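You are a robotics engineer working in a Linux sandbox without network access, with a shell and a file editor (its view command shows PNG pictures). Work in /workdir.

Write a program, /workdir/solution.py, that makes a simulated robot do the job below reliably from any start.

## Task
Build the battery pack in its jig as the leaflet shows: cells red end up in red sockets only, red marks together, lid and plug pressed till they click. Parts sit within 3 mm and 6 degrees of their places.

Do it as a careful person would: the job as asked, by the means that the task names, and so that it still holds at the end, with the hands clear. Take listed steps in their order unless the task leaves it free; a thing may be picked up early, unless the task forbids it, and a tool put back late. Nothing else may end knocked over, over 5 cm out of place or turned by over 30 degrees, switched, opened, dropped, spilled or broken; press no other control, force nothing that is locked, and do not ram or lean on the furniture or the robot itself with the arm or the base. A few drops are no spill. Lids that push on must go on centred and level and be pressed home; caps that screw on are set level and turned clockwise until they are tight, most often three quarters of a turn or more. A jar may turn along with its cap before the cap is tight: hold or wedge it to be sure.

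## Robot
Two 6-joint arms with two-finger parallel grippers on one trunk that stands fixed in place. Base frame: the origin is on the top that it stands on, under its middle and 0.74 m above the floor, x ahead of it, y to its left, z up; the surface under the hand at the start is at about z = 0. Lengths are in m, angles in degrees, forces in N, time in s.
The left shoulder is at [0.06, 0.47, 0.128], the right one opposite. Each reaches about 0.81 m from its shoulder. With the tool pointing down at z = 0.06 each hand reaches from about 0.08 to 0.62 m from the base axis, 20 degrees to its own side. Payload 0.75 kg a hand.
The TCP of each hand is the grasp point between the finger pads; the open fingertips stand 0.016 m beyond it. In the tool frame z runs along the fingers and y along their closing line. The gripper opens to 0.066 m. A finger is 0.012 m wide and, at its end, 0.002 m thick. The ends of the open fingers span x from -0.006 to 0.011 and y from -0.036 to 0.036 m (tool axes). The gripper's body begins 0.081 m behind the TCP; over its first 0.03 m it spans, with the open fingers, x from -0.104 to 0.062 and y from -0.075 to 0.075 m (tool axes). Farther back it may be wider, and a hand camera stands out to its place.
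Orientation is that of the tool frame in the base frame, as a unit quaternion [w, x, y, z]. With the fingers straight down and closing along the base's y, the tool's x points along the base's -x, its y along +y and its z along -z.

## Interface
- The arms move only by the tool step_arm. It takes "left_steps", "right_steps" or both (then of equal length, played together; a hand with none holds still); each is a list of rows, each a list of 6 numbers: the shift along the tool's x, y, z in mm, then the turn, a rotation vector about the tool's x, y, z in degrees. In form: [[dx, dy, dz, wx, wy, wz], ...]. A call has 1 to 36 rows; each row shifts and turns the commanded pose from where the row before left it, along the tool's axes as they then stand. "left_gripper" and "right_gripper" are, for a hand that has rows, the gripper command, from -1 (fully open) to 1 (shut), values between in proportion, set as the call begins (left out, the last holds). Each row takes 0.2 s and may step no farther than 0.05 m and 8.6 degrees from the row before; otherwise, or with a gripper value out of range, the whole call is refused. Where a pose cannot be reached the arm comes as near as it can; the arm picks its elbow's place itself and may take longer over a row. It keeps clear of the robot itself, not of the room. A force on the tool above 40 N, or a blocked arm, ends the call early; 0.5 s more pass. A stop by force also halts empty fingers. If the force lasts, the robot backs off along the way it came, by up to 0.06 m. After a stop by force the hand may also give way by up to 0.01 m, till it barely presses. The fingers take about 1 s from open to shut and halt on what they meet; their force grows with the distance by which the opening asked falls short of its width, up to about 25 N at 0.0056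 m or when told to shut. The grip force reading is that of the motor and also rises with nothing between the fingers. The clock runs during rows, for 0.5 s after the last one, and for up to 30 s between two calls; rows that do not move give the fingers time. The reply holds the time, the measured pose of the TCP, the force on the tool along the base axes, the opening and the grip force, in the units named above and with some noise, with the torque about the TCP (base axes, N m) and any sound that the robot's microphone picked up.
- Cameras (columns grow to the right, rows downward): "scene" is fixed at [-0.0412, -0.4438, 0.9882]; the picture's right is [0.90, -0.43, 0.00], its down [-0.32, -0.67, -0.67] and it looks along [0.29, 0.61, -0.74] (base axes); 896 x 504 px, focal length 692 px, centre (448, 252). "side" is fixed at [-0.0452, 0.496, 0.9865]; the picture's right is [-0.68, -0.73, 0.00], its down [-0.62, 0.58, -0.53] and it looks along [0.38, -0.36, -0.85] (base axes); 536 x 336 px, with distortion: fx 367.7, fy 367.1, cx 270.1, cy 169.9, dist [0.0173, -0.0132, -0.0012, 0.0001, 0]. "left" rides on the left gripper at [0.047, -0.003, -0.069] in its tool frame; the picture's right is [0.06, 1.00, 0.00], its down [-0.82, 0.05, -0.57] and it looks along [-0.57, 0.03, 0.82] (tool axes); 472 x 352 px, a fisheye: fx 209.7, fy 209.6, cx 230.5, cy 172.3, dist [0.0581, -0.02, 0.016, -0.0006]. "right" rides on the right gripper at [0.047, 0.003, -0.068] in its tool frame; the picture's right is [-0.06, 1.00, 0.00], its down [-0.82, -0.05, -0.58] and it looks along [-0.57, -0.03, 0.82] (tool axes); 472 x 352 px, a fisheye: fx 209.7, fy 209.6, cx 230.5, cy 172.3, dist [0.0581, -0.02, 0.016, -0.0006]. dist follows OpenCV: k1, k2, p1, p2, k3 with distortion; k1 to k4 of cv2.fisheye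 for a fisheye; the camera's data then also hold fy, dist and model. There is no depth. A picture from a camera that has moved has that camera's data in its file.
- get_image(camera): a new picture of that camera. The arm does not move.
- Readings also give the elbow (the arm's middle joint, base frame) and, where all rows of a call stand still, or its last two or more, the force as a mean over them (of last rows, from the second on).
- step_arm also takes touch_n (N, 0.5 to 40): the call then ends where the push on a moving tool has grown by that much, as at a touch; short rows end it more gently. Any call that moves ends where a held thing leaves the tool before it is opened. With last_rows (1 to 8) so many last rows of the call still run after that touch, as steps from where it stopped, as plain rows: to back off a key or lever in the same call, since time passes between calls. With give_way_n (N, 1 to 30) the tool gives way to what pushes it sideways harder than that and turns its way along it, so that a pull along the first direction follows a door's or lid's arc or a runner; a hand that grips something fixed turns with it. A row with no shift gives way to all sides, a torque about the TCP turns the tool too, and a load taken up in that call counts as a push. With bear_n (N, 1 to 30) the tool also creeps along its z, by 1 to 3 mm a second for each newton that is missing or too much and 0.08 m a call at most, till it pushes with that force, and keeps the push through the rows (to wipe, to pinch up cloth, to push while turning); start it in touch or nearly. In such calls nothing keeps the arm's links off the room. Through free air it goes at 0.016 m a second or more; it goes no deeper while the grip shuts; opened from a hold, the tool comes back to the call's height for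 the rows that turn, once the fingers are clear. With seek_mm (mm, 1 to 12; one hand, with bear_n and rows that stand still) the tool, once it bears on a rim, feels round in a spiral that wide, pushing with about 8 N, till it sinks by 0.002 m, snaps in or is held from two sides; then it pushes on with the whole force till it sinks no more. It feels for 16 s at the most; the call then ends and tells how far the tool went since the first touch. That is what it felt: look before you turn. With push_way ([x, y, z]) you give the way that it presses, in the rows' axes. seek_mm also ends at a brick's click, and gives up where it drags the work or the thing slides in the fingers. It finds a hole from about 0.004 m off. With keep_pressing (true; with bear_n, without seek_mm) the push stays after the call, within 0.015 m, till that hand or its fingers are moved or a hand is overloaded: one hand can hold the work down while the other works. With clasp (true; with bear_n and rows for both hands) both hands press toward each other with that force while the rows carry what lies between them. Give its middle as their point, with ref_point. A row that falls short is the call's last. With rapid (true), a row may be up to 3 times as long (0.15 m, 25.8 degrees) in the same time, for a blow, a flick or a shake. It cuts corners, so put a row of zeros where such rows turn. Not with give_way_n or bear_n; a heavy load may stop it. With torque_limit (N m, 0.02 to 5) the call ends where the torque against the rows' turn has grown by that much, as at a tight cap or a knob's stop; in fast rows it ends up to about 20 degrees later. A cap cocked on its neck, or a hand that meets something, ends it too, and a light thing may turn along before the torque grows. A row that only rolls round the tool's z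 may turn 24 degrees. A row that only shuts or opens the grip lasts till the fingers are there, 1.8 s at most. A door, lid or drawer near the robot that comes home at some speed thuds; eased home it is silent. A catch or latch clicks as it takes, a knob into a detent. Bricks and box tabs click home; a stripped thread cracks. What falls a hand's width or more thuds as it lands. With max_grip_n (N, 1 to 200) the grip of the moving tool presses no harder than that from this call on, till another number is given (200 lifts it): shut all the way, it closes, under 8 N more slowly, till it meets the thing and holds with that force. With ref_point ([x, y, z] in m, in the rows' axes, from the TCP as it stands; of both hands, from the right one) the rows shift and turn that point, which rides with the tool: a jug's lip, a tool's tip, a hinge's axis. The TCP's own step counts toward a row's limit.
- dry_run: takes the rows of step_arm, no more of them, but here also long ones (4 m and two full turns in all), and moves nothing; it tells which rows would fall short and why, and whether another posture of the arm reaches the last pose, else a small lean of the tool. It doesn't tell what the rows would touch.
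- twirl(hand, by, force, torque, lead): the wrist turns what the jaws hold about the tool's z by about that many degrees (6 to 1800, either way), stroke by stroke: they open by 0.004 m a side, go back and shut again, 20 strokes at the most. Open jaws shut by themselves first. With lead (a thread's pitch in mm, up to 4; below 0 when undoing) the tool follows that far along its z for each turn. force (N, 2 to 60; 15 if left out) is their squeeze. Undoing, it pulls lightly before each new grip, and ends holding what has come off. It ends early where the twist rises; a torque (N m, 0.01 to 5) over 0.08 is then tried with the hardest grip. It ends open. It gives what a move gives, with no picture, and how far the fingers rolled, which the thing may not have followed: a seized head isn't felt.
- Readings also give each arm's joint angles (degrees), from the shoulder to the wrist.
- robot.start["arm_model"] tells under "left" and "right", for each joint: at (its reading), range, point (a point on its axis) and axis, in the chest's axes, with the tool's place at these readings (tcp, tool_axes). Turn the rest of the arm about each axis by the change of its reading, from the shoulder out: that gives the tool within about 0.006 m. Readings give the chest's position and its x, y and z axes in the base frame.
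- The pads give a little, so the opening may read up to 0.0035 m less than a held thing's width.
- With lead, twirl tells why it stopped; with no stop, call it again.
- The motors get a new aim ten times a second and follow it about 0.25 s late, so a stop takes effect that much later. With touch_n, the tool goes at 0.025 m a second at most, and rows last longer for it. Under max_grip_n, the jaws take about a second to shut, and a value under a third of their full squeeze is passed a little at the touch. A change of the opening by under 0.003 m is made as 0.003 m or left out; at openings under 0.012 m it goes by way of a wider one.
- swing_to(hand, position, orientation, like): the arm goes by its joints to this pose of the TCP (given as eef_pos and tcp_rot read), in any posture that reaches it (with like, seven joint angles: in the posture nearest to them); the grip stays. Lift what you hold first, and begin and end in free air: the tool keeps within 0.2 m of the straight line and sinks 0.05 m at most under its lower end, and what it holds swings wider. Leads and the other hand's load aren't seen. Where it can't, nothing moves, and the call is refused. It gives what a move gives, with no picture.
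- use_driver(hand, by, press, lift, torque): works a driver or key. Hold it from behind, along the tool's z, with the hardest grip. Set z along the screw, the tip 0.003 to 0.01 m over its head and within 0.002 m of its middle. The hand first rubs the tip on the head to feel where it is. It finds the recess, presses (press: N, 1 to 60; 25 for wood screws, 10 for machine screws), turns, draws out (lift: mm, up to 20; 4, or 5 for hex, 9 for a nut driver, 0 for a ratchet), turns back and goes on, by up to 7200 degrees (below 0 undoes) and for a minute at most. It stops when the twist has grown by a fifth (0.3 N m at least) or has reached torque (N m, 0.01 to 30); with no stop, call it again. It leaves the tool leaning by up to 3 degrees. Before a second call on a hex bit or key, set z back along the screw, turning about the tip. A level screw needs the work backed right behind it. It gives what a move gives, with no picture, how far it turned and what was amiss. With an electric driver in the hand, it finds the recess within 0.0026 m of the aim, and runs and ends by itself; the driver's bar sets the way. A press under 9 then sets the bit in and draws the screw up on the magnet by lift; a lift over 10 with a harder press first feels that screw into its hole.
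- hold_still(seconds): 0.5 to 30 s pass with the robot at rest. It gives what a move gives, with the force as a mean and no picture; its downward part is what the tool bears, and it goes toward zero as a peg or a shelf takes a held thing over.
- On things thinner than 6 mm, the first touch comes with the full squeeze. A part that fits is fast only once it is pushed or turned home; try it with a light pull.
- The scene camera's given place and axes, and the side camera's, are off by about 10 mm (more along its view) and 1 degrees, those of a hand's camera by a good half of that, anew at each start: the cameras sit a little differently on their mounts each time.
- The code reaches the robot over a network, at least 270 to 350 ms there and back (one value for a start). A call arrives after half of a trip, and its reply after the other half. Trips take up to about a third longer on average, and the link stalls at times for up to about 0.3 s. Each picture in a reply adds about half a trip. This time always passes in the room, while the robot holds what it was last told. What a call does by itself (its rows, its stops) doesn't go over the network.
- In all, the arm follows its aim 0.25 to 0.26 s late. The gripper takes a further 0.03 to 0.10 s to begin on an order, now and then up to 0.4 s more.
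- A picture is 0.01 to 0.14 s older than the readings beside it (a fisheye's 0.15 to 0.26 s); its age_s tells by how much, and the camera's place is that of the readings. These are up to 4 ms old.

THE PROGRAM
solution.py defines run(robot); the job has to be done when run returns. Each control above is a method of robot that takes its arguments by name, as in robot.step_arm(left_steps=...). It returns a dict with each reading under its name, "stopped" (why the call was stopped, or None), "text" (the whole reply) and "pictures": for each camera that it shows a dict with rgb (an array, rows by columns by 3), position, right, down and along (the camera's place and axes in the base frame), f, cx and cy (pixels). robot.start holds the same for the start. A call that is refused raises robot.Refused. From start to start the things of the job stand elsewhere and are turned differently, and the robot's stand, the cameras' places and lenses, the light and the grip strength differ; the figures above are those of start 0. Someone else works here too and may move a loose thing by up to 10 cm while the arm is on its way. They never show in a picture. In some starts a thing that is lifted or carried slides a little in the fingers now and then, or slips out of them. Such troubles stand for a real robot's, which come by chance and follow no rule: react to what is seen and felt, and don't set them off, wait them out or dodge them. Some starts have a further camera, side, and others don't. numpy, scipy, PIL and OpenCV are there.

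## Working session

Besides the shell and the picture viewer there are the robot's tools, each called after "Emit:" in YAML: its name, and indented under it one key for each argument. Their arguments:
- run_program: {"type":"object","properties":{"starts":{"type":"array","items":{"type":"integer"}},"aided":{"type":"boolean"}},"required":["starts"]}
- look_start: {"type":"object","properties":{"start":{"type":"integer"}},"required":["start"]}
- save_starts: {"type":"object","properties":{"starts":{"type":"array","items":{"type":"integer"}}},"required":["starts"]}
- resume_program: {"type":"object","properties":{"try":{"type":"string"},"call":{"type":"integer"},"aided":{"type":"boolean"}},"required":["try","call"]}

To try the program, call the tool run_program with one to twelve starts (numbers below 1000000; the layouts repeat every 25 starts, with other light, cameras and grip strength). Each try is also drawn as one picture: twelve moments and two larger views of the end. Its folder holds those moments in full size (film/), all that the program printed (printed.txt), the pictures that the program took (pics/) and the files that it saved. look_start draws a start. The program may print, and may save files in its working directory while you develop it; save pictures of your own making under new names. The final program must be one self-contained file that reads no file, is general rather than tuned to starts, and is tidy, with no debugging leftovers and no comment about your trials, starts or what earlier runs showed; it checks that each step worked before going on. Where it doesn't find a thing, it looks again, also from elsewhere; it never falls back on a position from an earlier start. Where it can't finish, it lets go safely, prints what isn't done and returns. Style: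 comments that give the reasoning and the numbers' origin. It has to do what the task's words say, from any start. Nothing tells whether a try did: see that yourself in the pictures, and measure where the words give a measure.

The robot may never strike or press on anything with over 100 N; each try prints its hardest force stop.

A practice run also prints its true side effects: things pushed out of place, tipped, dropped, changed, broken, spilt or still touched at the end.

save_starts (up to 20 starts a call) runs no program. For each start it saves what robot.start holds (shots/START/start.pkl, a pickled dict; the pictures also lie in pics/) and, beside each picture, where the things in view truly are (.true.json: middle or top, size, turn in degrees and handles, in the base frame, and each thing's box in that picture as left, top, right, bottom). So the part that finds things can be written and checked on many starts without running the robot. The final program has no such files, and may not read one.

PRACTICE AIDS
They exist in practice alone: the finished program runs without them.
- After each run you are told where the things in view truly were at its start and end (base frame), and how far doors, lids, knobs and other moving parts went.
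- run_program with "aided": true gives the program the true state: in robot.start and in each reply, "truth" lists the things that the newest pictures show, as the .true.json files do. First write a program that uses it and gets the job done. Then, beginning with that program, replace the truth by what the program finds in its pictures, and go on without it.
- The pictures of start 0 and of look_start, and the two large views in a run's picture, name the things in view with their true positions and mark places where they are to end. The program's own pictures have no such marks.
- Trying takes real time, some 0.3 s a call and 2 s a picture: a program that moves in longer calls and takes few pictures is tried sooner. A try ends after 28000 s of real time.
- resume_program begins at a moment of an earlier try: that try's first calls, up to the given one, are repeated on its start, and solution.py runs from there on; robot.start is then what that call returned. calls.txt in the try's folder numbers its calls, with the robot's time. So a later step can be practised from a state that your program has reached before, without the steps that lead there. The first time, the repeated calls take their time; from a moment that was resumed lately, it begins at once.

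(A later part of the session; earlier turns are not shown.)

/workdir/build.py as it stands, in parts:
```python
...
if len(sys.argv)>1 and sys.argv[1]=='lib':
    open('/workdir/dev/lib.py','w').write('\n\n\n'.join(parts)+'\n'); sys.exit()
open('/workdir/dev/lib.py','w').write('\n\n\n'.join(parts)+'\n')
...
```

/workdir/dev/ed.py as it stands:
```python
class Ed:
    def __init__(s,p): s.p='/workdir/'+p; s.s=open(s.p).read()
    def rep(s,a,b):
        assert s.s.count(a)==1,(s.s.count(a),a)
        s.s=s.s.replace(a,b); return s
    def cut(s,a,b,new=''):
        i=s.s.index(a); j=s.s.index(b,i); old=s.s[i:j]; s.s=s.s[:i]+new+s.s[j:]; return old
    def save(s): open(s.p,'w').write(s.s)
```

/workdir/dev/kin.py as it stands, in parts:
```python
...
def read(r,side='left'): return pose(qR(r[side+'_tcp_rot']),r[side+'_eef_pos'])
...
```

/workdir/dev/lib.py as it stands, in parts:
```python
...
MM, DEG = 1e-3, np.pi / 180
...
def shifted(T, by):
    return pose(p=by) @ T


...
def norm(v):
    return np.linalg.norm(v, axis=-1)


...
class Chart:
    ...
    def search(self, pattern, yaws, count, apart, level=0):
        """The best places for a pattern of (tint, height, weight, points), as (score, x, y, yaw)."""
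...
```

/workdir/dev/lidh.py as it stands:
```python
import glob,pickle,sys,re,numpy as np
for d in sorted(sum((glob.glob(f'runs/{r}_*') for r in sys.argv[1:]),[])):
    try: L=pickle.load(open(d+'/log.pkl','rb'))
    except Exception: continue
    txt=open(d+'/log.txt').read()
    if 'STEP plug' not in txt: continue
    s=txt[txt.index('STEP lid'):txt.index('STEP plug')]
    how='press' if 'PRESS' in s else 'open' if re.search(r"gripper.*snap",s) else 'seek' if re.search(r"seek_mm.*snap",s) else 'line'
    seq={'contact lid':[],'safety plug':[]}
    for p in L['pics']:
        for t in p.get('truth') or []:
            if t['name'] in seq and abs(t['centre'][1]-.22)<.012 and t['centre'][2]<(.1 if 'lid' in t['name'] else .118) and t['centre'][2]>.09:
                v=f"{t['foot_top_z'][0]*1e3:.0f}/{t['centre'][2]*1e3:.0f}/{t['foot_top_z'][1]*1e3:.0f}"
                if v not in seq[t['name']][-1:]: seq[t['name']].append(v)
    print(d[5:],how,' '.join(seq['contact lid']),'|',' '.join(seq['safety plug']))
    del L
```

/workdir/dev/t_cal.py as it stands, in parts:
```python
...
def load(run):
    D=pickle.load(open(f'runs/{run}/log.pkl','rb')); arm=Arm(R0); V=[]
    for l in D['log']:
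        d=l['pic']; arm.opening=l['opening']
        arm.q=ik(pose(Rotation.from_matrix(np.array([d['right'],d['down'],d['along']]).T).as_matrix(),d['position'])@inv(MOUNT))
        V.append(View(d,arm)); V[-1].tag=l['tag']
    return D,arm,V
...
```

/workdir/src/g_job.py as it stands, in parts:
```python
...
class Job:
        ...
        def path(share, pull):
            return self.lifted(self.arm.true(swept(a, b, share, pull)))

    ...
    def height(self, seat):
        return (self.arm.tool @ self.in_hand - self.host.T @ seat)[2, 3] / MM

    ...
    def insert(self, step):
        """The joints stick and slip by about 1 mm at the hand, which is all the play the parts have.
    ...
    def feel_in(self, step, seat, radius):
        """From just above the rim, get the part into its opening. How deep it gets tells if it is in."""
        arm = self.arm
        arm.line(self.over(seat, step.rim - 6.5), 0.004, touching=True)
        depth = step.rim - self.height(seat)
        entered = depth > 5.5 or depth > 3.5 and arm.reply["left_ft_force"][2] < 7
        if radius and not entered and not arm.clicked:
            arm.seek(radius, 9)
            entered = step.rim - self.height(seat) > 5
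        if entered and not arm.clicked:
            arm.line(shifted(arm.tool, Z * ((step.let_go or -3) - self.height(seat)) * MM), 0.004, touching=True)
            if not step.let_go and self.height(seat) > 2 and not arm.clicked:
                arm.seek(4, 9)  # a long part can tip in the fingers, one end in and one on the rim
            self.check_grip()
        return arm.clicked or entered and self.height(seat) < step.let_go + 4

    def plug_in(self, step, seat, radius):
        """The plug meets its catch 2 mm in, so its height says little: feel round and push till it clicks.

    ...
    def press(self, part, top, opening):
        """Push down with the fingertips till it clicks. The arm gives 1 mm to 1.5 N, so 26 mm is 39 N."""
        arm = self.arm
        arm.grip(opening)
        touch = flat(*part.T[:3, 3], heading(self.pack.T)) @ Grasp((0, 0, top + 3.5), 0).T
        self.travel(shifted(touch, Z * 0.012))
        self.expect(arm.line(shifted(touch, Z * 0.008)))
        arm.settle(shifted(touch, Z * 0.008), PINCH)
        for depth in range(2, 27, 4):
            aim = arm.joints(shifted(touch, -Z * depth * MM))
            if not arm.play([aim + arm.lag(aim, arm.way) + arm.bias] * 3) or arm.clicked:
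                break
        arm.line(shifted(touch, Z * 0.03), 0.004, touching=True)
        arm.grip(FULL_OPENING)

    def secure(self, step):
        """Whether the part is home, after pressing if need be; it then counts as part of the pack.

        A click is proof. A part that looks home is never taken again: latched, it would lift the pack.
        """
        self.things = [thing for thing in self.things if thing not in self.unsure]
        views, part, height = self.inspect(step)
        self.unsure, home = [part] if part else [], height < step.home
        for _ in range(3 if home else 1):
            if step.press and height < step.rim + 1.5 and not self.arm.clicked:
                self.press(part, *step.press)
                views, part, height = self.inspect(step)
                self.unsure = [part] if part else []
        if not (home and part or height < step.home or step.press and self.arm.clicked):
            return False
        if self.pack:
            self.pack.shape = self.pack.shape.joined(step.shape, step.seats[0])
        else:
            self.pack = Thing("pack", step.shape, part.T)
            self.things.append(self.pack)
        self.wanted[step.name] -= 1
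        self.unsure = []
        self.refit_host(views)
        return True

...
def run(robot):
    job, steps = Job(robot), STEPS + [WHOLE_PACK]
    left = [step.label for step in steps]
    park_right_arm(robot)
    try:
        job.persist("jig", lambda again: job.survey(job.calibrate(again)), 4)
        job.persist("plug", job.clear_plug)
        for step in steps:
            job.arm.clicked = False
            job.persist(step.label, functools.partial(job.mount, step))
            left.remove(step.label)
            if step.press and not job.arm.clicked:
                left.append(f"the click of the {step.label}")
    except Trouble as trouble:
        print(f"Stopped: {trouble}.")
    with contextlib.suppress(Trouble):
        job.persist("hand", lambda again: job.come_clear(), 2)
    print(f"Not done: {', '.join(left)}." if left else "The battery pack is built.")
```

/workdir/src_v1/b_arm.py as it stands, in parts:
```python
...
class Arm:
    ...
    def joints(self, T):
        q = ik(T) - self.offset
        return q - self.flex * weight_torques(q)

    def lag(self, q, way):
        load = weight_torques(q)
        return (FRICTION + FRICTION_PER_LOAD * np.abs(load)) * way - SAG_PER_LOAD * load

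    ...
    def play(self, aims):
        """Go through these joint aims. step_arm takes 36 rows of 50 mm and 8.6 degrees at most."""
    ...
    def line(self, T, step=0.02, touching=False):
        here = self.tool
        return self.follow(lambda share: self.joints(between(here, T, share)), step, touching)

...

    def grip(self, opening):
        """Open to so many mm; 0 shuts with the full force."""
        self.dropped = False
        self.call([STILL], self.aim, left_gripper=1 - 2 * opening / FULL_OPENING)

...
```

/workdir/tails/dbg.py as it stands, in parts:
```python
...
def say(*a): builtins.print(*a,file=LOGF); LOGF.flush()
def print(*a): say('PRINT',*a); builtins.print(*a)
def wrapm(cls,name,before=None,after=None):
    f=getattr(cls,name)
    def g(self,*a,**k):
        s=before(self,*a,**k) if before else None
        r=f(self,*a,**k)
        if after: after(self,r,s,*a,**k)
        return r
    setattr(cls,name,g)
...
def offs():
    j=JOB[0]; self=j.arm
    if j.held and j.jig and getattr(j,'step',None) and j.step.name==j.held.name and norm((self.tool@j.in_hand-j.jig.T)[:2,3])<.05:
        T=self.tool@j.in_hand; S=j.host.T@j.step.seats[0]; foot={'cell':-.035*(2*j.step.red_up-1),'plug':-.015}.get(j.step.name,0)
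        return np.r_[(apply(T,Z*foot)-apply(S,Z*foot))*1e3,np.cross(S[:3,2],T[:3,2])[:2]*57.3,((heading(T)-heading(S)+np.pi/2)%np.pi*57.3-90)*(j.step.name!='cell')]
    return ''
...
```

```bash
cd /workdir && cat > /tmp/e3.py <<'E'
import sys; sys.path.insert(0,'/workdir/dev')
from ed import Ed
e=Ed('src/b_arm.py')
e.rep('''    def grip(self, opening):
''','''    def push(self, touch, depths):
        """Aim so many mm below this pose in turn, till a click or 30 N, the most that a push fit needs."""
        for depth in depths:
            aim = self.joints(shifted(touch, -Z * depth * MM))
            if self.clicked or self.reply["left_ft_force"][2] > 30 or \\
                    not self.play([aim + self.lag(aim, self.way) + self.bias] * 3):
                break

    def grip(self, opening):
''')
e.save()
e=Ed('src/g_job.py')
e.rep('''        """Push down with the fingertips till it clicks. The arm gives 1 mm to 1.5 N, so 26 mm is 39 N."""''',
'''        """Push down with the fingertips till it clicks. The arm gives 1 mm to 1.5 N, so 4 mm add 6 N."""''')
e.rep('''        for depth in range(2, 27, 4):
            aim = arm.joints(shifted(touch, -Z * depth * MM))
            if not arm.play([aim + arm.lag(aim, arm.way) + arm.bias] * 3) or arm.clicked:
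                break
''','''        arm.push(touch, range(2, 27, 4))
''')
e.rep('''one end in and one on the rim
''','''one end in and one on the rim
            if step.press and self.height(seat) < 2.5 and not arm.clicked:
                # It rides 2 mm high on its catches and stays where it latches, so it is pushed right through.
                arm.push(arm.tool, (7, 11, 15))
                arm.line(arm.tool, touching=True)
''')
e.rep("for _ in range(3 if home else 1):","for _ in range(2 if home else 1):")
e.rep('''                left.append(f"the click of the {step.label}")
''','''                print(f"The {step.label} looks home and was pressed with 30 N, but no click was heard.")
''')
e.save()
e=Ed('tails/dbg.py')
e.rep("NAMES={","wrapm(Arm,'push',after=lambda self,*a:say(' PUSH',self.clicked,offs(),'F',self.reply['left_ft_force']))\nNAMES={")
e.save()
E
python /tmp/e3.py && python build.py dbg && sed -n '/def feel_in/,/def inspect/p' src/g_job.py
```

```text
    def feel_in(self, step, seat, radius):
        """From just above the rim, get the part into its opening. How deep it gets tells if it is in."""
        arm = self.arm
        arm.line(self.over(seat, step.rim - 6.5), 0.004, touching=True)
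        depth = step.rim - self.height(seat)
        entered = depth > 5.5 or depth > 3.5 and arm.reply["left_ft_force"][2] < 7
        if radius and not entered and not arm.clicked:
            arm.seek(radius, 9)
            entered = step.rim - self.height(seat) > 5
        if entered and not arm.clicked:
            arm.line(shifted(arm.tool, Z * ((step.let_go or -3) - self.height(seat)) * MM), 0.004, touching=True)
            if not step.let_go and self.height(seat) > 2 and not arm.clicked:
                arm.seek(4, 9)  # a long part can tip in the fingers, one end in and one on the rim
            if step.press and self.height(seat) < 2.5 and not arm.clicked:
                # It rides 2 mm high on its catches and stays where it latches, so it is pushed right through.
                arm.push(arm.tool, (7, 11, 15))
                arm.line(arm.tool, touching=True)
            self.check_grip()
        return arm.clicked or entered and self.height(seat) < step.let_go + 4

    def plug_in(self, step, seat, radius):
        """The plug meets its catch 2 mm in, so its height says little: feel round and push till it clicks.

        One that has sunk in is never lifted, since it may have latched: it is left to be pressed.
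        """
        arm = self.arm
        arm.line(self.over(seat, step.rim - 5), 0.004, touching=True)
        if arm.clicked:
            return True
        arm.seek(radius or 2, 18)
        sank = radius and "it sank" in arm.stop
        self.check_grip(least=0)
        entered = sank or self.height(seat) < step.rim - 3.5
        if entered and not arm.clicked:
            arm.seek(2, 18)  # feeling round ends after 16 s, whether or not it has come to the full push
        return arm.clicked or entered

    def inspect(self, step):
```

Emit:
run_program:
  starts: [79,80,81,82,83,84,85,86]
  aided: true

```text
start 79: the program ran to its end; ended at 1029 s after 614 calls; force stops 0; side effects: none; picture: runs/034_start79/film.png
truly, at the start (base frame, m): pack base middle [0.206, 0.12, 0.043], turned 89.0 degrees; pack cell middle [0.171, 0.292, 0.035], turned 180.0 degrees; pack cell middle [0.288, 0.388, 0.04], turned -72.0 degrees; pack cell middle [0.337, 0.405, 0.04], turned -72.0 degrees; pack cell middle [0.352, 0.359, 0.04], turned -72.0 degrees; pack cell middle [0.476, 0.272, 0.035], turned 157.0 degrees; pack cell middle [0.386, 0.421, 0.04], turned -72.0 degrees; pack casing middle [0.5, -0.004, 0.035], turned 86.0 degrees; contact lid middle [0.384, -0.038, 0.01], turned 53.0 degrees; safety plug middle [0.492, 0.494, 0.007], turned 87.0 degrees; motor arm middle [0.387, -0.273, 0.018], turned -89.0 degrees; motor arm middle [0.458, -0.273, 0.018], turned -86.0 degrees; motor arm middle [0.315, -0.273, 0.018], turned -93.0 degrees; leaflet middle [0.679, -0.505, 0.133], turned -90.0 degrees; motor arm middle [0.252, -0.273, 0.018], turned -88.0 degrees; cell stand middle [0.344, 0.382, 0.011], turned -72.0 degrees
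truly, at the end (base frame, m): pack base middle [0.36, 0.215, 0.051], turned -90.0 degrees; pack cell middle [0.373, 0.215, 0.051], turned -124.0 degrees; pack cell middle [0.348, 0.215, 0.051], turned -101.0 degrees; pack cell middle [0.348, 0.19, 0.051], turned -129.0 degrees; pack cell middle [0.372, 0.19, 0.051], turned -11.0 degrees; pack cell middle [0.348, 0.24, 0.051], turned 100.0 degrees; pack cell middle [0.373, 0.24, 0.051], turned -102.0 degrees; pack casing middle [0.361, 0.214, 0.051], turned 90.0 degrees; contact lid middle [0.36, 0.215, 0.097], turned -90.0 degrees; safety plug middle [0.36, 0.227, 0.113], turned 91.0 degrees; cell stand middle [0.344, 0.382, 0.011], turned -72.0 degrees; motor arm middle [0.387, -0.273, 0.018], turned -89.0 degrees; motor arm middle [0.458, -0.273, 0.018], turned -86.0 degrees; plug stand middle [0.485, 0.375, 0.007], turned -90.0 degrees; motor arm middle [0.315, -0.273, 0.018], turned -93.0 degrees; leaflet middle [0.679, -0.505, 0.133], turned -90.0 degrees
The battery pack is built.

start 80: the program ran to its end; ended at 1228 s after 740 calls; force stops 0; side effects: none; picture: runs/034_start80/film.png
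truly, at the start (base frame, m): pack base middle [0.146, 0.098, 0.043], turned -53.0 degrees; pack cell middle [0.258, 0.182, 0.035], turned 70.0 degrees; pack cell middle [0.274, 0.387, 0.04], turned -83.0 degrees; pack cell middle [0.254, 0.486, 0.035], turned 128.0 degrees; pack cell middle [0.331, 0.346, 0.04], turned -83.0 degrees; pack cell middle [0.455, 0.258, 0.035], turned 68.0 degrees; pack cell middle [0.377, 0.4, 0.04], turned -83.0 degrees; pack casing middle [0.488, 0.091, 0.035], turned 30.0 degrees; contact lid middle [0.274, 0.027, 0.01], turned -73.0 degrees; safety plug middle [0.517, 0.427, 0.007], turned -140.0 degrees; speed controller middle [0.275, -0.14, 0.005], turned -82.0 degrees; flight controller middle [0.355, -0.14, 0.005], turned -104.0 degrees; flight camera middle [0.425, -0.141, 0.013], turned -78.0 degrees; cell stand middle [0.328, 0.37, 0.011], turned -83.0 degrees; click-in battery middle [0.515, -0.17, 0.015], turned -95.0 degrees; motor arm middle [0.315, -0.273, 0.018], turned -93.0 degrees
truly, at the end (base frame, m): pack base middle [0.36, 0.215, 0.051], turned -90.0 degrees; pack cell middle [0.349, 0.19, 0.051], turned 54.0 degrees; pack cell middle [0.373, 0.19, 0.051], turned -24.0 degrees; pack cell middle [0.348, 0.24, 0.051], turned 34.0 degrees; pack cell middle [0.373, 0.24, 0.051], turned -100.0 degrees; pack cell middle [0.373, 0.215, 0.051], turned 102.0 degrees; pack cell middle [0.348, 0.215, 0.051], turned -113.0 degrees; pack casing middle [0.361, 0.215, 0.051], turned 90.0 degrees; contact lid middle [0.36, 0.215, 0.097], turned -91.0 degrees; safety plug middle [0.36, 0.227, 0.113], turned 92.0 degrees; cell stand middle [0.328, 0.37, 0.011], turned -83.0 degrees; motor arm middle [0.315, -0.273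, 0.018], turned -93.0 degrees; motor arm middle [0.252, -0.273, 0.018], turned -88.0 degrees; motor arm middle [0.387, -0.273, 0.018], turned -89.0 degrees; plug stand middle [0.485, 0.375, 0.007], turned -90.0 degrees; motor arm middle [0.458, -0.273, 0.018], turned -86.0 degrees
The battery pack is built.

start 81: the program ran to its end; ended at 1013 s after 615 calls; force stops 0; side effects: none; picture: runs/034_start81/film.png
truly, at the start (base frame, m): pack base middle [0.217, 0.248, 0.043], turned 83.0 degrees; pack cell middle [0.284, 0.3, 0.035], turned -9.0 degrees; pack cell middle [0.267, 0.424, 0.04], turned -81.0 degrees; pack cell middle [0.318, 0.432, 0.04], turned -81.0 degrees; pack cell middle [0.325, 0.385, 0.04], turned -81.0 degrees; pack cell middle [0.475, 0.223, 0.035], turned -158.0 degrees; pack cell middle [0.369, 0.44, 0.04], turned -81.0 degrees; pack casing middle [0.478, -0.037, 0.035], turned 107.0 degrees; contact lid middle [0.264, 0.025, 0.01], turned -124.0 degrees; safety plug middle [0.474, 0.391, 0.012], turned -19.0 degrees; motor arm middle [0.387, -0.273, 0.018], turned -89.0 degrees; motor arm middle [0.458, -0.273, 0.018], turned -86.0 degrees; motor arm middle [0.315, -0.273, 0.018], turned -93.0 degrees; cell stand middle [0.322, 0.409, 0.011], turned -81.0 degrees; leaflet middle [0.679, -0.505, 0.133], turned -90.0 degrees; motor arm middle [0.252, -0.273, 0.018], turned -88.0 degrees
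truly, at the end (base frame, m): pack base middle [0.36, 0.215, 0.051], turned -90.0 degrees; pack cell middle [0.348, 0.239, 0.051], turned -69.0 degrees; pack cell middle [0.348, 0.214, 0.051], turned -112.0 degrees; pack cell middle [0.348, 0.189, 0.051], turned -109.0 degrees; pack cell middle [0.372, 0.189, 0.051], turned -20.0 degrees; pack cell middle [0.373, 0.215, 0.051], turned -125.0 degrees; pack cell middle [0.373, 0.24, 0.051], turned -123.0 degrees; pack casing middle [0.36, 0.214, 0.051], turned 90.0 degrees; contact lid middle [0.36, 0.215, 0.097], turned -90.0 degrees; safety plug middle [0.36, 0.227, 0.113], turned 90.0 degrees; motor arm middle [0.387, -0.273, 0.018], turned -89.0 degrees; cell stand middle [0.321, 0.408, 0.011], turned -81.0 degrees; motor arm middle [0.458, -0.273, 0.018], turned -86.0 degrees; motor arm middle [0.315, -0.273, 0.018], turned -93.0 degrees; plug stand middle [0.498, 0.391, 0.007], turned -94.0 degrees; leaflet middle [0.679, -0.505, 0.133], turned -90.0 degrees
plug: the plug is not where it was
The battery pack is built.

start 82: the program ran to its end; ended at 1066 s after 632 calls; force stops 0; side effects: none; picture: runs/034_start82/film.png
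truly, at the start (base frame, m): pack base middle [0.312, 0.074, 0.043], turned -178.0 degrees; pack cell middle [0.251, 0.182, 0.035], turned 1.0 degrees; pack cell middle [0.282, 0.423, 0.04], turned -88.0 degrees; pack cell middle [0.339, 0.493, 0.035], turned -108.0 degrees; pack cell middle [0.336, 0.377, 0.04], turned -88.0 degrees; pack cell middle [0.494, 0.234, 0.035], turned -8.0 degrees; pack cell middle [0.386, 0.427, 0.04], turned -88.0 degrees; pack casing middle [0.481, 0.124, 0.035], turned -118.0 degrees; contact lid middle [0.323, -0.039, 0.01], turned -112.0 degrees; safety plug middle [0.415, 0.299, 0.015], turned -23.0 degrees; speed controller middle [0.275, -0.14, 0.005], turned -82.0 degrees; flight controller middle [0.355, -0.14, 0.005], turned -104.0 degrees; cell stand middle [0.335, 0.401, 0.011], turned -88.0 degrees; flight camera middle [0.425, -0.141, 0.013], turned -78.0 degrees; plug stand middle [0.485, 0.375, 0.007], turned -90.0 degrees; click-in battery middle [0.515, -0.17, 0.015], turned -95.0 degrees
truly, at the end (base frame, m): pack base middle [0.36, 0.215, 0.051], turned -90.0 degrees; pack cell middle [0.348, 0.239, 0.051], turned -33.0 degrees; pack cell middle [0.348, 0.214, 0.051], turned -122.0 degrees; pack cell middle [0.348, 0.189, 0.051], turned 176.0 degrees; pack cell middle [0.373, 0.24, 0.051], turned -125.0 degrees; pack cell middle [0.373, 0.215, 0.051], turned 11.0 degrees; pack cell middle [0.373, 0.19, 0.051], turned -152.0 degrees; pack casing middle [0.361, 0.214, 0.051], turned 90.0 degrees; contact lid middle [0.36, 0.215, 0.097], turned -90.0 degrees; safety plug middle [0.36, 0.227, 0.113], turned 90.0 degrees; motor arm middle [0.315, -0.273, 0.018], turned -93.0 degrees; cell stand middle [0.335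, 0.401, 0.011], turned -88.0 degrees; motor arm middle [0.252, -0.273, 0.018], turned -88.0 degrees; motor arm middle [0.387, -0.273, 0.018], turned -89.0 degrees; plug stand middle [0.485, 0.375, 0.007], turned -90.0 degrees; motor arm middle [0.458, -0.273, 0.018], turned -86.0 degrees
cell 4: the held thing left the tool
The battery pack is built.

start 83: the program ran to its end; ended at 977 s after 593 calls; force stops 0; side effects: none; picture: runs/034_start83/film.png
truly, at the start (base frame, m): pack base middle [0.186, 0.16, 0.043], turned 50.0 degrees; pack cell middle [0.286, 0.246, 0.035], turned 37.0 degrees; pack cell middle [0.184, 0.379, 0.04], turned -76.0 degrees; pack cell middle [0.358, 0.446, 0.035], turned -122.0 degrees; pack cell middle [0.246, 0.345, 0.04], turned -76.0 degrees; pack cell middle [0.457, 0.241, 0.035], turned -115.0 degrees; pack cell middle [0.285, 0.404, 0.04], turned -76.0 degrees; pack casing middle [0.494, 0.016, 0.035], turned -161.0 degrees; contact lid middle [0.366, 0.051, 0.01], turned -75.0 degrees; safety plug middle [0.51, 0.26, 0.007], turned -38.0 degrees; motor arm middle [0.387, -0.273, 0.018], turned -89.0 degrees; motor arm middle [0.458, -0.273, 0.018], turned -86.0 degrees; motor arm middle [0.315, -0.273, 0.018], turned -93.0 degrees; leaflet middle [0.679, -0.505, 0.133], turned -90.0 degrees; motor arm middle [0.252, -0.273, 0.018], turned -88.0 degrees; cell stand middle [0.24, 0.369, 0.011], turned -76.0 degrees
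truly, at the end (base frame, m): pack base middle [0.36, 0.215, 0.051], turned -90.0 degrees; pack cell middle [0.373, 0.215, 0.051], turned 78.0 degrees; pack cell middle [0.373, 0.19, 0.051], turned 11.0 degrees; pack cell middle [0.349, 0.19, 0.051], turned 146.0 degrees; pack cell middle [0.373, 0.24, 0.051], turned -94.0 degrees; pack cell middle [0.348, 0.24, 0.051], turned -172.0 degrees; pack cell middle [0.348, 0.215, 0.051], turned -102.0 degrees; pack casing middle [0.36, 0.215, 0.051], turned 90.0 degrees; contact lid middle [0.36, 0.215, 0.097], turned -90.0 degrees; safety plug middle [0.36, 0.227, 0.113], turned 91.0 degrees; motor arm middle [0.387, -0.273, 0.018], turned -89.0 degrees; cell stand middle [0.24, 0.369, 0.011], turned -76.0 degrees; motor arm middle [0.458, -0.273, 0.018], turned -86.0 degrees; plug stand middle [0.485, 0.375, 0.007], turned -90.0 degrees; motor arm middle [0.315, -0.273, 0.018], turned -93.0 degrees; leaflet middle [0.679, -0.505, 0.133], turned -90.0 degrees
The battery pack is built.

start 84: the program ran to its end; ended at 984 s after 574 calls; force stops 0; side effects: none; picture: runs/034_start84/film.png
truly, at the start (base frame, m): pack base middle [0.455, 0.191, 0.043], turned 122.0 degrees; pack cell middle [0.212, 0.281, 0.035], turned -117.0 degrees; pack cell middle [0.209, 0.39, 0.04], turned -88.0 degrees; pack cell middle [0.188, 0.459, 0.035], turned -37.0 degrees; pack cell middle [0.263, 0.344, 0.04], turned -88.0 degrees; pack cell middle [0.472, 0.305, 0.035], turned 98.0 degrees; pack cell middle [0.313, 0.394, 0.04], turned -88.0 degrees; pack casing middle [0.131, 0.132, 0.035], turned 107.0 degrees; contact lid middle [0.433, -0.033, 0.01], turned -114.0 degrees; safety plug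 middle [0.423, 0.39, 0.013], turned -40.0 degrees; leaflet middle [0.629, -0.505, 0.133], turned -90.0 degrees; motor arm middle [0.408, -0.273, 0.018], turned -86.0 degrees; motor arm middle [0.337, -0.273, 0.018], turned -89.0 degrees; cell stand middle [0.262, 0.368, 0.011], turned -88.0 degrees; motor arm middle [0.265, -0.273, 0.018], turned -93.0 degrees; plug stand middle [0.437, 0.367, 0.007], turned -98.0 degrees
truly, at the end (base frame, m): pack base middle [0.311, 0.215, 0.051], turned -90.0 degrees; pack cell middle [0.298, 0.19, 0.051], turned -132.0 degrees; pack cell middle [0.298, 0.214, 0.051], turned -101.0 degrees; pack cell middle [0.323, 0.214, 0.051], turned -25.0 degrees; pack cell middle [0.323, 0.239, 0.051], turned -103.0 degrees; pack cell middle [0.298, 0.24, 0.051], turned 33.0 degrees; pack cell middle [0.323, 0.189, 0.051], turned 147.0 degrees; pack casing middle [0.311, 0.214, 0.051], turned 90.0 degrees; contact lid middle [0.311, 0.215, 0.097], turned -90.0 degrees; safety plug middle [0.31, 0.227, 0.113], turned 90.0 degrees; cell stand middle [0.261, 0.369, 0.011], turned -88.0 degrees; leaflet middle [0.629, -0.505, 0.133], turned -90.0 degrees; motor arm middle [0.408, -0.273, 0.018], turned -86.0 degrees; plug stand middle [0.436, 0.367, 0.007], turned -98.0 degrees; motor arm middle [0.337, -0.273, 0.018], turned -89.0 degrees; motor arm middle [0.265, -0.273, 0.018], turned -93.0 degrees
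The battery pack is built.

start 85: the program ran to its end; ended at 985 s after 609 calls; force stops 0; side effects: none; picture: runs/034_start85/film.png
truly, at the start (base frame, m): pack base middle [0.197, 0.128, 0.043], turned -103.0 degrees; pack cell middle [0.263, 0.262, 0.035], turned -68.0 degrees; pack cell middle [0.313, 0.403, 0.04], turned -96.0 degrees; pack cell middle [0.234, 0.394, 0.035], turned -37.0 degrees; pack cell middle [0.36, 0.35, 0.04], turned -96.0 degrees; pack cell middle [0.476, 0.267, 0.035], turned 84.0 degrees; pack cell middle [0.416, 0.392, 0.04], turned -96.0 degrees; pack casing middle [0.486, 0.023, 0.035], turned 73.0 degrees; contact lid middle [0.294, -0.039, 0.01], turned 109.0 degrees; safety plug middle [0.514, 0.184, 0.007], turned -38.0 degrees; cell stand middle [0.362, 0.374, 0.011], turned -96.0 degrees; plug stand middle [0.485, 0.375, 0.007], turned -90.0 degrees; motor arm middle [0.387, -0.273, 0.018], turned -89.0 degrees; motor arm middle [0.458, -0.273, 0.018], turned -86.0 degrees; motor arm middle [0.315, -0.273, 0.018], turned -93.0 degrees; leaflet middle [0.679, -0.505, 0.133], turned -90.0 degrees
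truly, at the end (base frame, m): pack base middle [0.36, 0.215, 0.051], turned -90.0 degrees; pack cell middle [0.373, 0.214, 0.051], turned -23.0 degrees; pack cell middle [0.348, 0.214, 0.051], turned -123.0 degrees; pack cell middle [0.348, 0.19, 0.051], turned -84.0 degrees; pack cell middle [0.373, 0.19, 0.051], turned -32.0 degrees; pack cell middle [0.348, 0.239, 0.051], turned 24.0 degrees; pack cell middle [0.373, 0.239, 0.051], turned -123.0 degrees; pack casing middle [0.36, 0.215, 0.051], turned -90.0 degrees; contact lid middle [0.36, 0.215, 0.097], turned -90.0 degrees; safety plug middle [0.36, 0.227, 0.113], turned 89.0 degrees; cell stand middle [0.362, 0.374, 0.011], turned -96.0 degrees; motor arm middle [0.387, -0.273, 0.018], turned -89.0 degrees; motor arm middle [0.458, -0.273, 0.018], turned -86.0 degrees; plug stand middle [0.485, 0.375, 0.007], turned -90.0 degrees; motor arm middle [0.315, -0.273, 0.018], turned -93.0 degrees; leaflet middle [0.679, -0.505, 0.133], turned -90.0 degrees
The battery pack is built.

start 86: the program ran to its end; ended at 952 s after 568 calls; force stops 0; side effects: none; picture: runs/034_start86/film.png
truly, at the start (base frame, m): pack base middle [0.111, 0.176, 0.043], turned -62.0 degrees; pack cell middle [0.089, 0.268, 0.035], turned -95.0 degrees; pack cell middle [0.208, 0.398, 0.04], turned -91.0 degrees; pack cell middle [0.361, 0.468, 0.035], turned 89.0 degrees; pack cell middle [0.259, 0.349, 0.04], turned -91.0 degrees; pack cell middle [0.388, 0.29, 0.035], turned 164.0 degrees; pack cell middle [0.312, 0.397, 0.04], turned -91.0 degrees; pack casing middle [0.398, 0.201, 0.035], turned 51.0 degrees; contact lid middle [0.288, 0.028, 0.01], turned 100.0 degrees; safety plug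 middle [0.446, 0.31, 0.007], turned 169.0 degrees; leaflet middle [0.579, -0.505, 0.133], turned -90.0 degrees; motor arm middle [0.358, -0.273, 0.018], turned -86.0 degrees; motor arm middle [0.287, -0.273, 0.018], turned -89.0 degrees; motor arm middle [0.215, -0.273, 0.018], turned -93.0 degrees; cell stand middle [0.26, 0.373, 0.011], turned -91.0 degrees; click-in battery middle [0.415, -0.17, 0.015], turned -95.0 degrees
truly, at the end (base frame, m): pack base middle [0.261, 0.214, 0.051], turned -90.0 degrees; pack cell middle [0.248, 0.19, 0.051], turned -94.0 degrees; pack cell middle [0.273, 0.189, 0.051], turned 169.0 degrees; pack cell middle [0.248, 0.24, 0.051], turned -4.0 degrees; pack cell middle [0.248, 0.214, 0.051], turned -119.0 degrees; pack cell middle [0.272, 0.215, 0.051], turned -169.0 degrees; pack cell middle [0.273, 0.239, 0.051], turned -126.0 degrees; pack casing middle [0.261, 0.214, 0.051], turned -90.0 degrees; contact lid middle [0.261, 0.214, 0.097], turned -91.0 degrees; safety plug middle [0.26, 0.226, 0.113], turned 91.0 degrees; leaflet middle [0.579, -0.505, 0.133], turned -90.0 degrees; cell stand middle [0.259, 0.373, 0.011], turned -91.0 degrees; motor arm middle [0.358, -0.273, 0.018], turned -86.0 degrees; plug stand middle [0.385, 0.375, 0.007], turned -90.0 degrees; motor arm middle [0.287, -0.273, 0.018], turned -89.0 degrees; motor arm middle [0.215, -0.273, 0.018], turned -93.0 degrees
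plug: the plug is not where it was
The battery pack is built.
```

```bash
cd /workdir && python dev/summ.py 034 | sed -E 's/~\+[0-9]+s//g' | cut -c1-400; grep -h "PUSH" runs/034*/log.txt | cut -c1-120; python dev/lidh.py 034; cat > dev/moved.py <<'E'
"""how far the things that are not parts moved, from the truth in aided logs"""
import glob,pickle,sys,numpy as np
for d in sorted(sum((glob.glob(f'runs/{r}_*') for r in sys.argv[1:]),[])):
    try: L=pickle.load(open(d+'/log.pkl','rb'))
    except Exception: continue
    out=[]
    for name in('cell stand','plug stand'):
        S=[t for p in L['pics'] for t in p.get('truth') or [] if t['name']==name]
        if S:
            m=np.linalg.norm(np.subtract(S[-1]['centre'],S[0]['centre']))*1e3; a=(S[-1]['yaw']-S[0]['yaw']+180)%360-180
            if m>2 or abs(a)>2: out.append(f'{name} {m:.0f}mm {a:.0f}deg')
    if out: print(d[5:],out)
    del L
E
python dev/moved.py 021 023 024 025 026 027 028 029 031 034
```

```text
start79 BUILT base:1 c1:1 c2:1 c4:1 casing:1(Fca) lid:1(Fli) plug:1s(Fpl) pack in the jig:0 t 1028.7 cpu 37
start80 BUILT base:3ss c2:1 c3:1 c4:1 c5:1 casing:1s(Fca) lid:2ss plug:2sss pack in the jig:0 t 1228.0 cpu 44
start81 BUILT pre:0(Fpl)<the plug is not where it was> casing:1(Fca) plug:1s(Fpl)! pack in the jig:0 t 1012.6 cpu 42
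start82 BUILT pre:0 c4:1[DROP +3s [pick]]! plug:2ss pack in the jig:0 t 1065.5 cpu 46
start83 BUILT c4:1 casing:2(Fca) plug:1s(Fpl) pack in the jig:0 t 976.4 cpu 37
start84 BUILT base:3 c6:1 lid:1(Fli) plug:1s(Fpl) pack in the jig:0 t 983.6 cpu 37
start85 BUILT base:3 c4:1 c5:3 casing:2(Fca) plug:1s pack in the jig:0 t 984.6 cpu 39
start86 BUILT c5:1 plug:1s(Fpl)<the plug is not where it was>p! pack in the jig:0 t 952.2 cpu 39
 PUSH True [ 0.  -0.6  0.4 -0.3 -0.5  0.4] F [0.5, 1.5, 13.7]
 PUSH True [ 0.3 -0.3  0.2 -0.6  0.2  0.4] F [-1.2, 0.7, 17.0]
 PUSH True [ 1.3 -0.7  0.  -0.1 -0.6 -0.1] F [-3.0, 4.0, 15.1]
 PUSH True [ 0.6  0.   0.2 -0.2 -0.  -0. ] F [-1.9, 1.2, 13.5]
 PUSH True [ 0.3  0.1  0.9 -0.1 -0.3  0.4] F [-2.9, 2.8, 19.6]
 PUSH True [ 0.4 -0.1  0.  -0.7 -0.7 -0.3] F [-0.3, 0.2, 18.0]
 PUSH True [-0.5 -0.1  0.7 -0.6 -0.2 -0.7] F [-0.3, -1.6, 17.0]
 PUSH False  F [0.9, 0.5, 4.4]
034_start79 line 86/96/107 87/97/107 86/97/107 87/97/107 | 98/113/129 98/113/128
034_start80 seek 87/97/107 86/96/106 86/97/107 87/97/107 86/97/107 86/96/107 87/97/107 | 101/117/132 98/113/129
034_start81 line 86/96/107 87/97/107 | 98/113/129
034_start82 line 86/97/107 87/97/107 86/96/107 87/97/107 86/97/107 87/97/107 | 98/114/129 98/113/129
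034_start83 line 86/97/107 87/97/107 86/96/107 87/97/107 | 98/113/128 98/113/129
034_start84 line 86/96/107 87/97/107 86/96/107 87/97/107 | 98/113/129
034_start85 line 86/97/107 87/97/107 86/97/107 87/97/107 | 98/113/128 98/113/129
034_start86 line 86/97/107 87/97/107 86/96/107 87/97/107 | 98/113/129
023_start26 ['plug stand 9mm 2deg']
026_start51 ['plug stand 7mm 3deg']
031_start76 ['cell stand 2mm 1deg', 'plug stand 7mm 3deg']
```

```bash
cd /workdir && sed -n '/STEP plug/,$p' runs/034_start86/log.txt | cut -c1-200 | head -40; python - <<'E'
import glob,re
# inspect fits for the plug: quality and edge count with and without a plug in the socket
for f in sorted(glob.glob('/workdir/runs/02[3-9]_*/log.txt')+glob.glob('/workdir/runs/03*/log.txt')):
    L=open(f).read().split('\n'); step=None; out=[]; snapped=False
    for i,l in enumerate(L):
        if l.startswith('STEP'): step=l.split(' t ')[0][5:]; snapped=False
        if 'snap' in l: snapped=True
        if 'INSPECT' in l and step=='plug':
            fits=[re.search(r'q(\S+) n(\d+) \[(.*?)\] at \[(.*?)\]',x) for x in L[i-3:i]]
            m=max(fits,key=lambda m:float(m[1]))
            out.append(f"{'IN' if snapped else 'out'} q{m[1]} z{m[4].split()[2]}")
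    print(f.split('/')[-2][:11],' | '.join(out),end=';  ')
E
```

```text
STEP plug t 755.3
 SURVEY pic 113 jig [264 212   8]; pack [264 212  58]; cell stand [264 371  12]; plug stand [390 371   8]; plug [451 305   8]; leaflet [589 276 128]
 PICK plug [450.7 305.1   8.3] FETCH 21.9 40 tilt 10 cost 5.2 q [-27.  23. 101.  12.  57.  67.]
   fit plug pic114 q0.98 n58 [ 0.2 -0.1  0.1  0.   0.1 -0.1] at [450.9 304.9   8.4]
   fit plug pic115 q0.00 n101 [0. 0. 0. 0. 0. 0.] at [450.9 304.9   8.4]
PRINT plug: the plug is not where it was
   fit plug pic117 q0.54 n82 [ 1.   2.6  1.1 -2.2 -1.   0.3] at [265.  226.3 114.8]
   fit plug pic117 q0.52 n85 [ 0.8  2.5 -1.4 -2.8 -0.9  0.5] at [264.8 226.3 115.9]
   fit plug pic117 q0.53 n83 [ 0.6  2.7 -3.  -3.  -0.3 -0.3] at [264.6 226.5 117.9]
 INSPECT True 1.7 [1.  2.6 1.1] pic 117
 PUSH False  F [0.9, 0.5, 4.4]
 PRESS False 828.7
   fit plug pic119 q0.41 n82 [ 1.2  1.1  1.  -0.5 -1.4  0.4] at [265.1 224.9 114.7]
   fit plug pic119 q0.39 n84 [ 1.1  2.  -1.3 -1.  -0.6  0.4] at [265.  225.8 116. ]
   fit plug pic119 q0.32 n87 [ 0.7  1.1 -2.1 -0.7  0.2 -0.1] at [264.7 224.8 118.8]
 INSPECT False inf None pic 119
 SURVEY pic 128 jig [264 212   8]; pack [264 212  58]; cell stand [264 371  12]; plug stand [390 371   8]; plug [397 318   9]; leaflet [589 276 128]
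 PICK plug [396.6 318.3   8.8] firm 21.9 40 tilt 30 cost 4.4 q [ -7.  15. 118. -38.  54. 121.]
   fit plug pic129 q1.00 n72 [ 0.6  0.5  0.1 -0.2  0.3  0.4] at [397.1 318.7   8.8]
   fit plug pic130 q0.99 n103 [-0.3 -0.1 -0.5 -0.1  0.4 -0.2] at [396.9 318.7   8.3]
   fit plug(held) pic131 q0.96 n75 [-0.4 -0.4 -0.2  0.1  0.   0. ] at [396.4 318.2  38.1]
   fit plug pic131 q0.97 n74 [-0.6 -1.5 -0.8 -0.3  1.2 -0.8] at [396.2 317.2  37.5]
   fit plug pic131 q1.00 n71 [-0.6 -1.6  5.1 -0.3  1.2 -0.9] at [396.2 317.   37.4]
   fit plug(held) pic132 q0.97 n73 [ 0.1  0.2 -0.1 -0.   0.   0.4] at [264.1 224.  170.5]
   fit plug pic132 q1.00 n73 [ 0.4  0.2 -0.7  1.4  0.2  1.5] at [264.4 223.9 169.9]
   fit plug pic132 q0.97 n73 [0.5 0.1 5.1 1.6 0.3 1.6] at [264.5 223.9 169.7]
   fit pack pic132 q0.54 n264 [-0.2 -0.1  0.5  0.  -0.2  0.3] at [263.6 211.8   8.5]
   fit plug(held) pic133 q0.92 n71 [ 0.1  0.  -0.1 -0.   0.   0.3] at [263.3 223.6 124.3]
   fit plug pic133 q0.94 n71 [ 0.3  0.2 -0.5  1.2  0.1  1.3] at [263.5 223.8 123.9]
   fit plug pic133 q0.96 n71 [ 0.4 -0.7  5.3 -2.5  0.2 -0.7] at [263.6 222.9 123.7]
   fit pack pic133 q0.62 n249 [-0.1 -0.1 -0.  -0.  -0.3 -0.1] at [263.5 211.7   8. ]
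  line [-0.1 -0.  10.7  0.1  0.4  0.1] -> [ 0.3 -0.8  6.6 -0.2 -0.3 -0.3] F [-2.5, 1.4, 9.4]
  call t921.6 {'bear_n': 18, 'seek_mm': 2} stopped in row 3 (left hand): it sank and bears again, or is held from two sides; the commanded pose is now th ['the left tool went since the first touch: [-
   fit plug(held) pic134 q0.91 n55 [ 0.  -0.  -0.1 -0.   0.1  0.3] at [262.7 223.  114. ]
   fit plug pic134 q0.93 n56 [ 0.3 -0.2 -0.6 -0.4  0.7  0.5] at [263.  222.8 113.5]
   fit plug pic134 q0.95 n56 [ 0.4 -0.3  5.3 -0.4  0.6  0.6] at [263.1 222.8 113.4]
   fit plug pic136 q0.72 n83 [ 0.1  0.   1.3  0.6 -0.1  0.9] at [263.3 223.7 114.9]
   fit plug pic136 q0.70 n84 [ 0.   0.1 -2.   0.5 -0.   0.9] at [263.3 223.7 115.3]
   fit plug pic136 q0.71 n86 [ 0.1  0.1 -5.4  0.4 -0.2  0.7] at [263.3 223.7 115.5]
 INSPECT True 1.4 [0.1 0.  1.3] pic 136
023_start26 out q0.41 z118.2 | out q0.39 z116.4 | out q0.40 z115.9 | out q0.37 z105. | out q0.42 z116.6 | out q0.32 z117.9 | out q0.43 z118.9;  023_start30 out q0.42 z115.5 | IN q0.84 z115.7;  023_start34 ;  023_start38 out q0.44 z123.1 | IN q0.74 z116.5;  023_start45 ;  023_start47 out q0.35 z117.7 | IN q0.81 z114.2;  024_start26 out q0.41 z114.8 | IN q0.81 z114.8;  024_start34 ;  024_start41 out q0.54 z106.1 | out q0.43 z123.3;  024_start43 out q0.40 z123.3 | IN q0.72 z114.6;  024_start45 out q0.27 z111.3 | IN q0.93 z115.8;  025_start40 ;  025_start42 IN q0.73 z116.7;  025_start44 ;  025_start46 IN q0.75 z118.;  025_start48 ;  025_start49 ;  026_start50 IN q0.75 z114.5;  026_start51 out q0.40 z114.6 | IN q0.84 z115.;  026_start52 IN q0.75 z117.1;  026_start53 IN q0.74 z116.4;  026_start54 IN q0.71 z114.5;  026_start55 IN q0.88 z116.;  026_start56 IN q0.74 z116.1;  026_start57 IN q0.70 z113.3;  027_start58 IN q0.82 z114.7;  027_start59 IN q0.72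 z114.7;  027_start60 IN q0.76 z116.5;  027_start61 IN q0.73 z116.3;  027_start62 IN q0.72 z114.2;  027_start63 IN q0.93 z113.7;  027_start64 IN q0.73 z116.4;  027_start65 IN q0.72 z115.3;  028_start40 ;  028_start48 IN q0.72 z114.3;  028_start49 ;  028_start66 ;  028_start67 IN q0.78 z115.6;  028_start68 IN q0.81 z117.1;  029_start49 out q0.35 z119.4 | IN q0.83 z114.3;  029_start66 out q0.82 z117.9 | IN q0.87 z117.9;  029_start69 IN q0.71 z116.6;  029_start70 IN q0.78 z115.6;  031_start71 IN q0.79 z115.7;  031_start72 IN q0.75 z117.6;  031_start73 IN q0.73 z117.6;  031_start74 IN q0.72 z115.4;  031_start75 IN q0.72 z117.;  031_start76 out q0.25 z112.1 | IN q0.76 z117.9;  031_start77 IN q0.81 z114.7;  031_start78 IN q0.78 z115.8;  034_start79 IN q0.66 z113.6;  034_start80 IN q0.73 z118.2;  034_start81 IN q0.80 z117.2;  034_start82 IN q0.66 z115.5;  034_start83 IN q0.86 z114.7;  034_start84 IN q0.63 z116.7;  034_start85 IN q0.81 z114.4;  034_start86 out q0.54 z114.8 | out q0.41 z114.7 | IN q0.72 z114.9;  
```

```bash
cd /workdir && python - <<'E'
import glob,re,collections
Q=collections.defaultdict(list)
for f in sorted(glob.glob('/workdir/runs/02[1-9]_*/log.txt')+glob.glob('/workdir/runs/03*/log.txt')):
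    L=open(f).read().split('\n'); step=None
    for i,l in enumerate(L):
        if l.startswith('STEP'): step=l.split(' t ')[0][5:].split()[0]; put=False; n=l.split()[2]
        if l.startswith('  line'): put=True
        if l.startswith(' PICK') or 'DROP' in l: put=False
        if 'INSPECT' in l:
            fits=[re.search(r'q(\S+) n(\d+) \[(.*?)\] at \[(.*?)\]',x) for x in L[i-3:i]]
            if all(fits): Q[step+('' if step!='cell' else '+' if n in '235' else '-'),put].append(max(float(m[1]) for m in fits))
for k in sorted(Q):
    v=sorted(Q[k]); print(k,len(v),v[:7] if k[1] or k[0]=='pack' else v[-7:])
E
```

```text
('base', False) 13 [0.22, 0.22, 0.23, 0.23, 0.24, 0.25, 0.25]
('base', True) 74 [0.63, 0.64, 0.64, 0.64, 0.65, 0.65, 0.65]
('casing', False) 59 [0.24, 0.24, 0.25, 0.25, 0.25, 0.25, 0.26]
('casing', True) 55 [0.75, 0.88, 0.89, 0.89, 0.89, 0.9, 0.9]
('cell+', False) 29 [0.2, 0.21, 0.21, 0.22, 0.22, 0.23, 0.24]
('cell+', True) 209 [0.11, 0.13, 0.74, 0.75, 0.77, 0.78, 0.78]
('cell-', False) 85 [0.22, 0.22, 0.22, 0.23, 0.23, 0.23, 0.23]
('cell-', True) 200 [0.11, 0.59, 0.59, 0.61, 0.62, 0.62, 0.63]
('lid', False) 7 [0.15, 0.16, 0.16, 0.16, 0.2, 0.21, 0.21]
('lid', True) 80 [0.84, 0.85, 0.86, 0.86, 0.87, 0.87, 0.87]
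('pack', False) 47 [0.71, 0.75, 0.76, 0.76, 0.77, 0.77, 0.77]
('pack', True) 1 [0.77]
('plug', False) 23 [0.42, 0.42, 0.43, 0.43, 0.44, 0.54, 0.54]
('plug', True) 54 [0.63, 0.66, 0.66, 0.7, 0.71, 0.71, 0.72]
```

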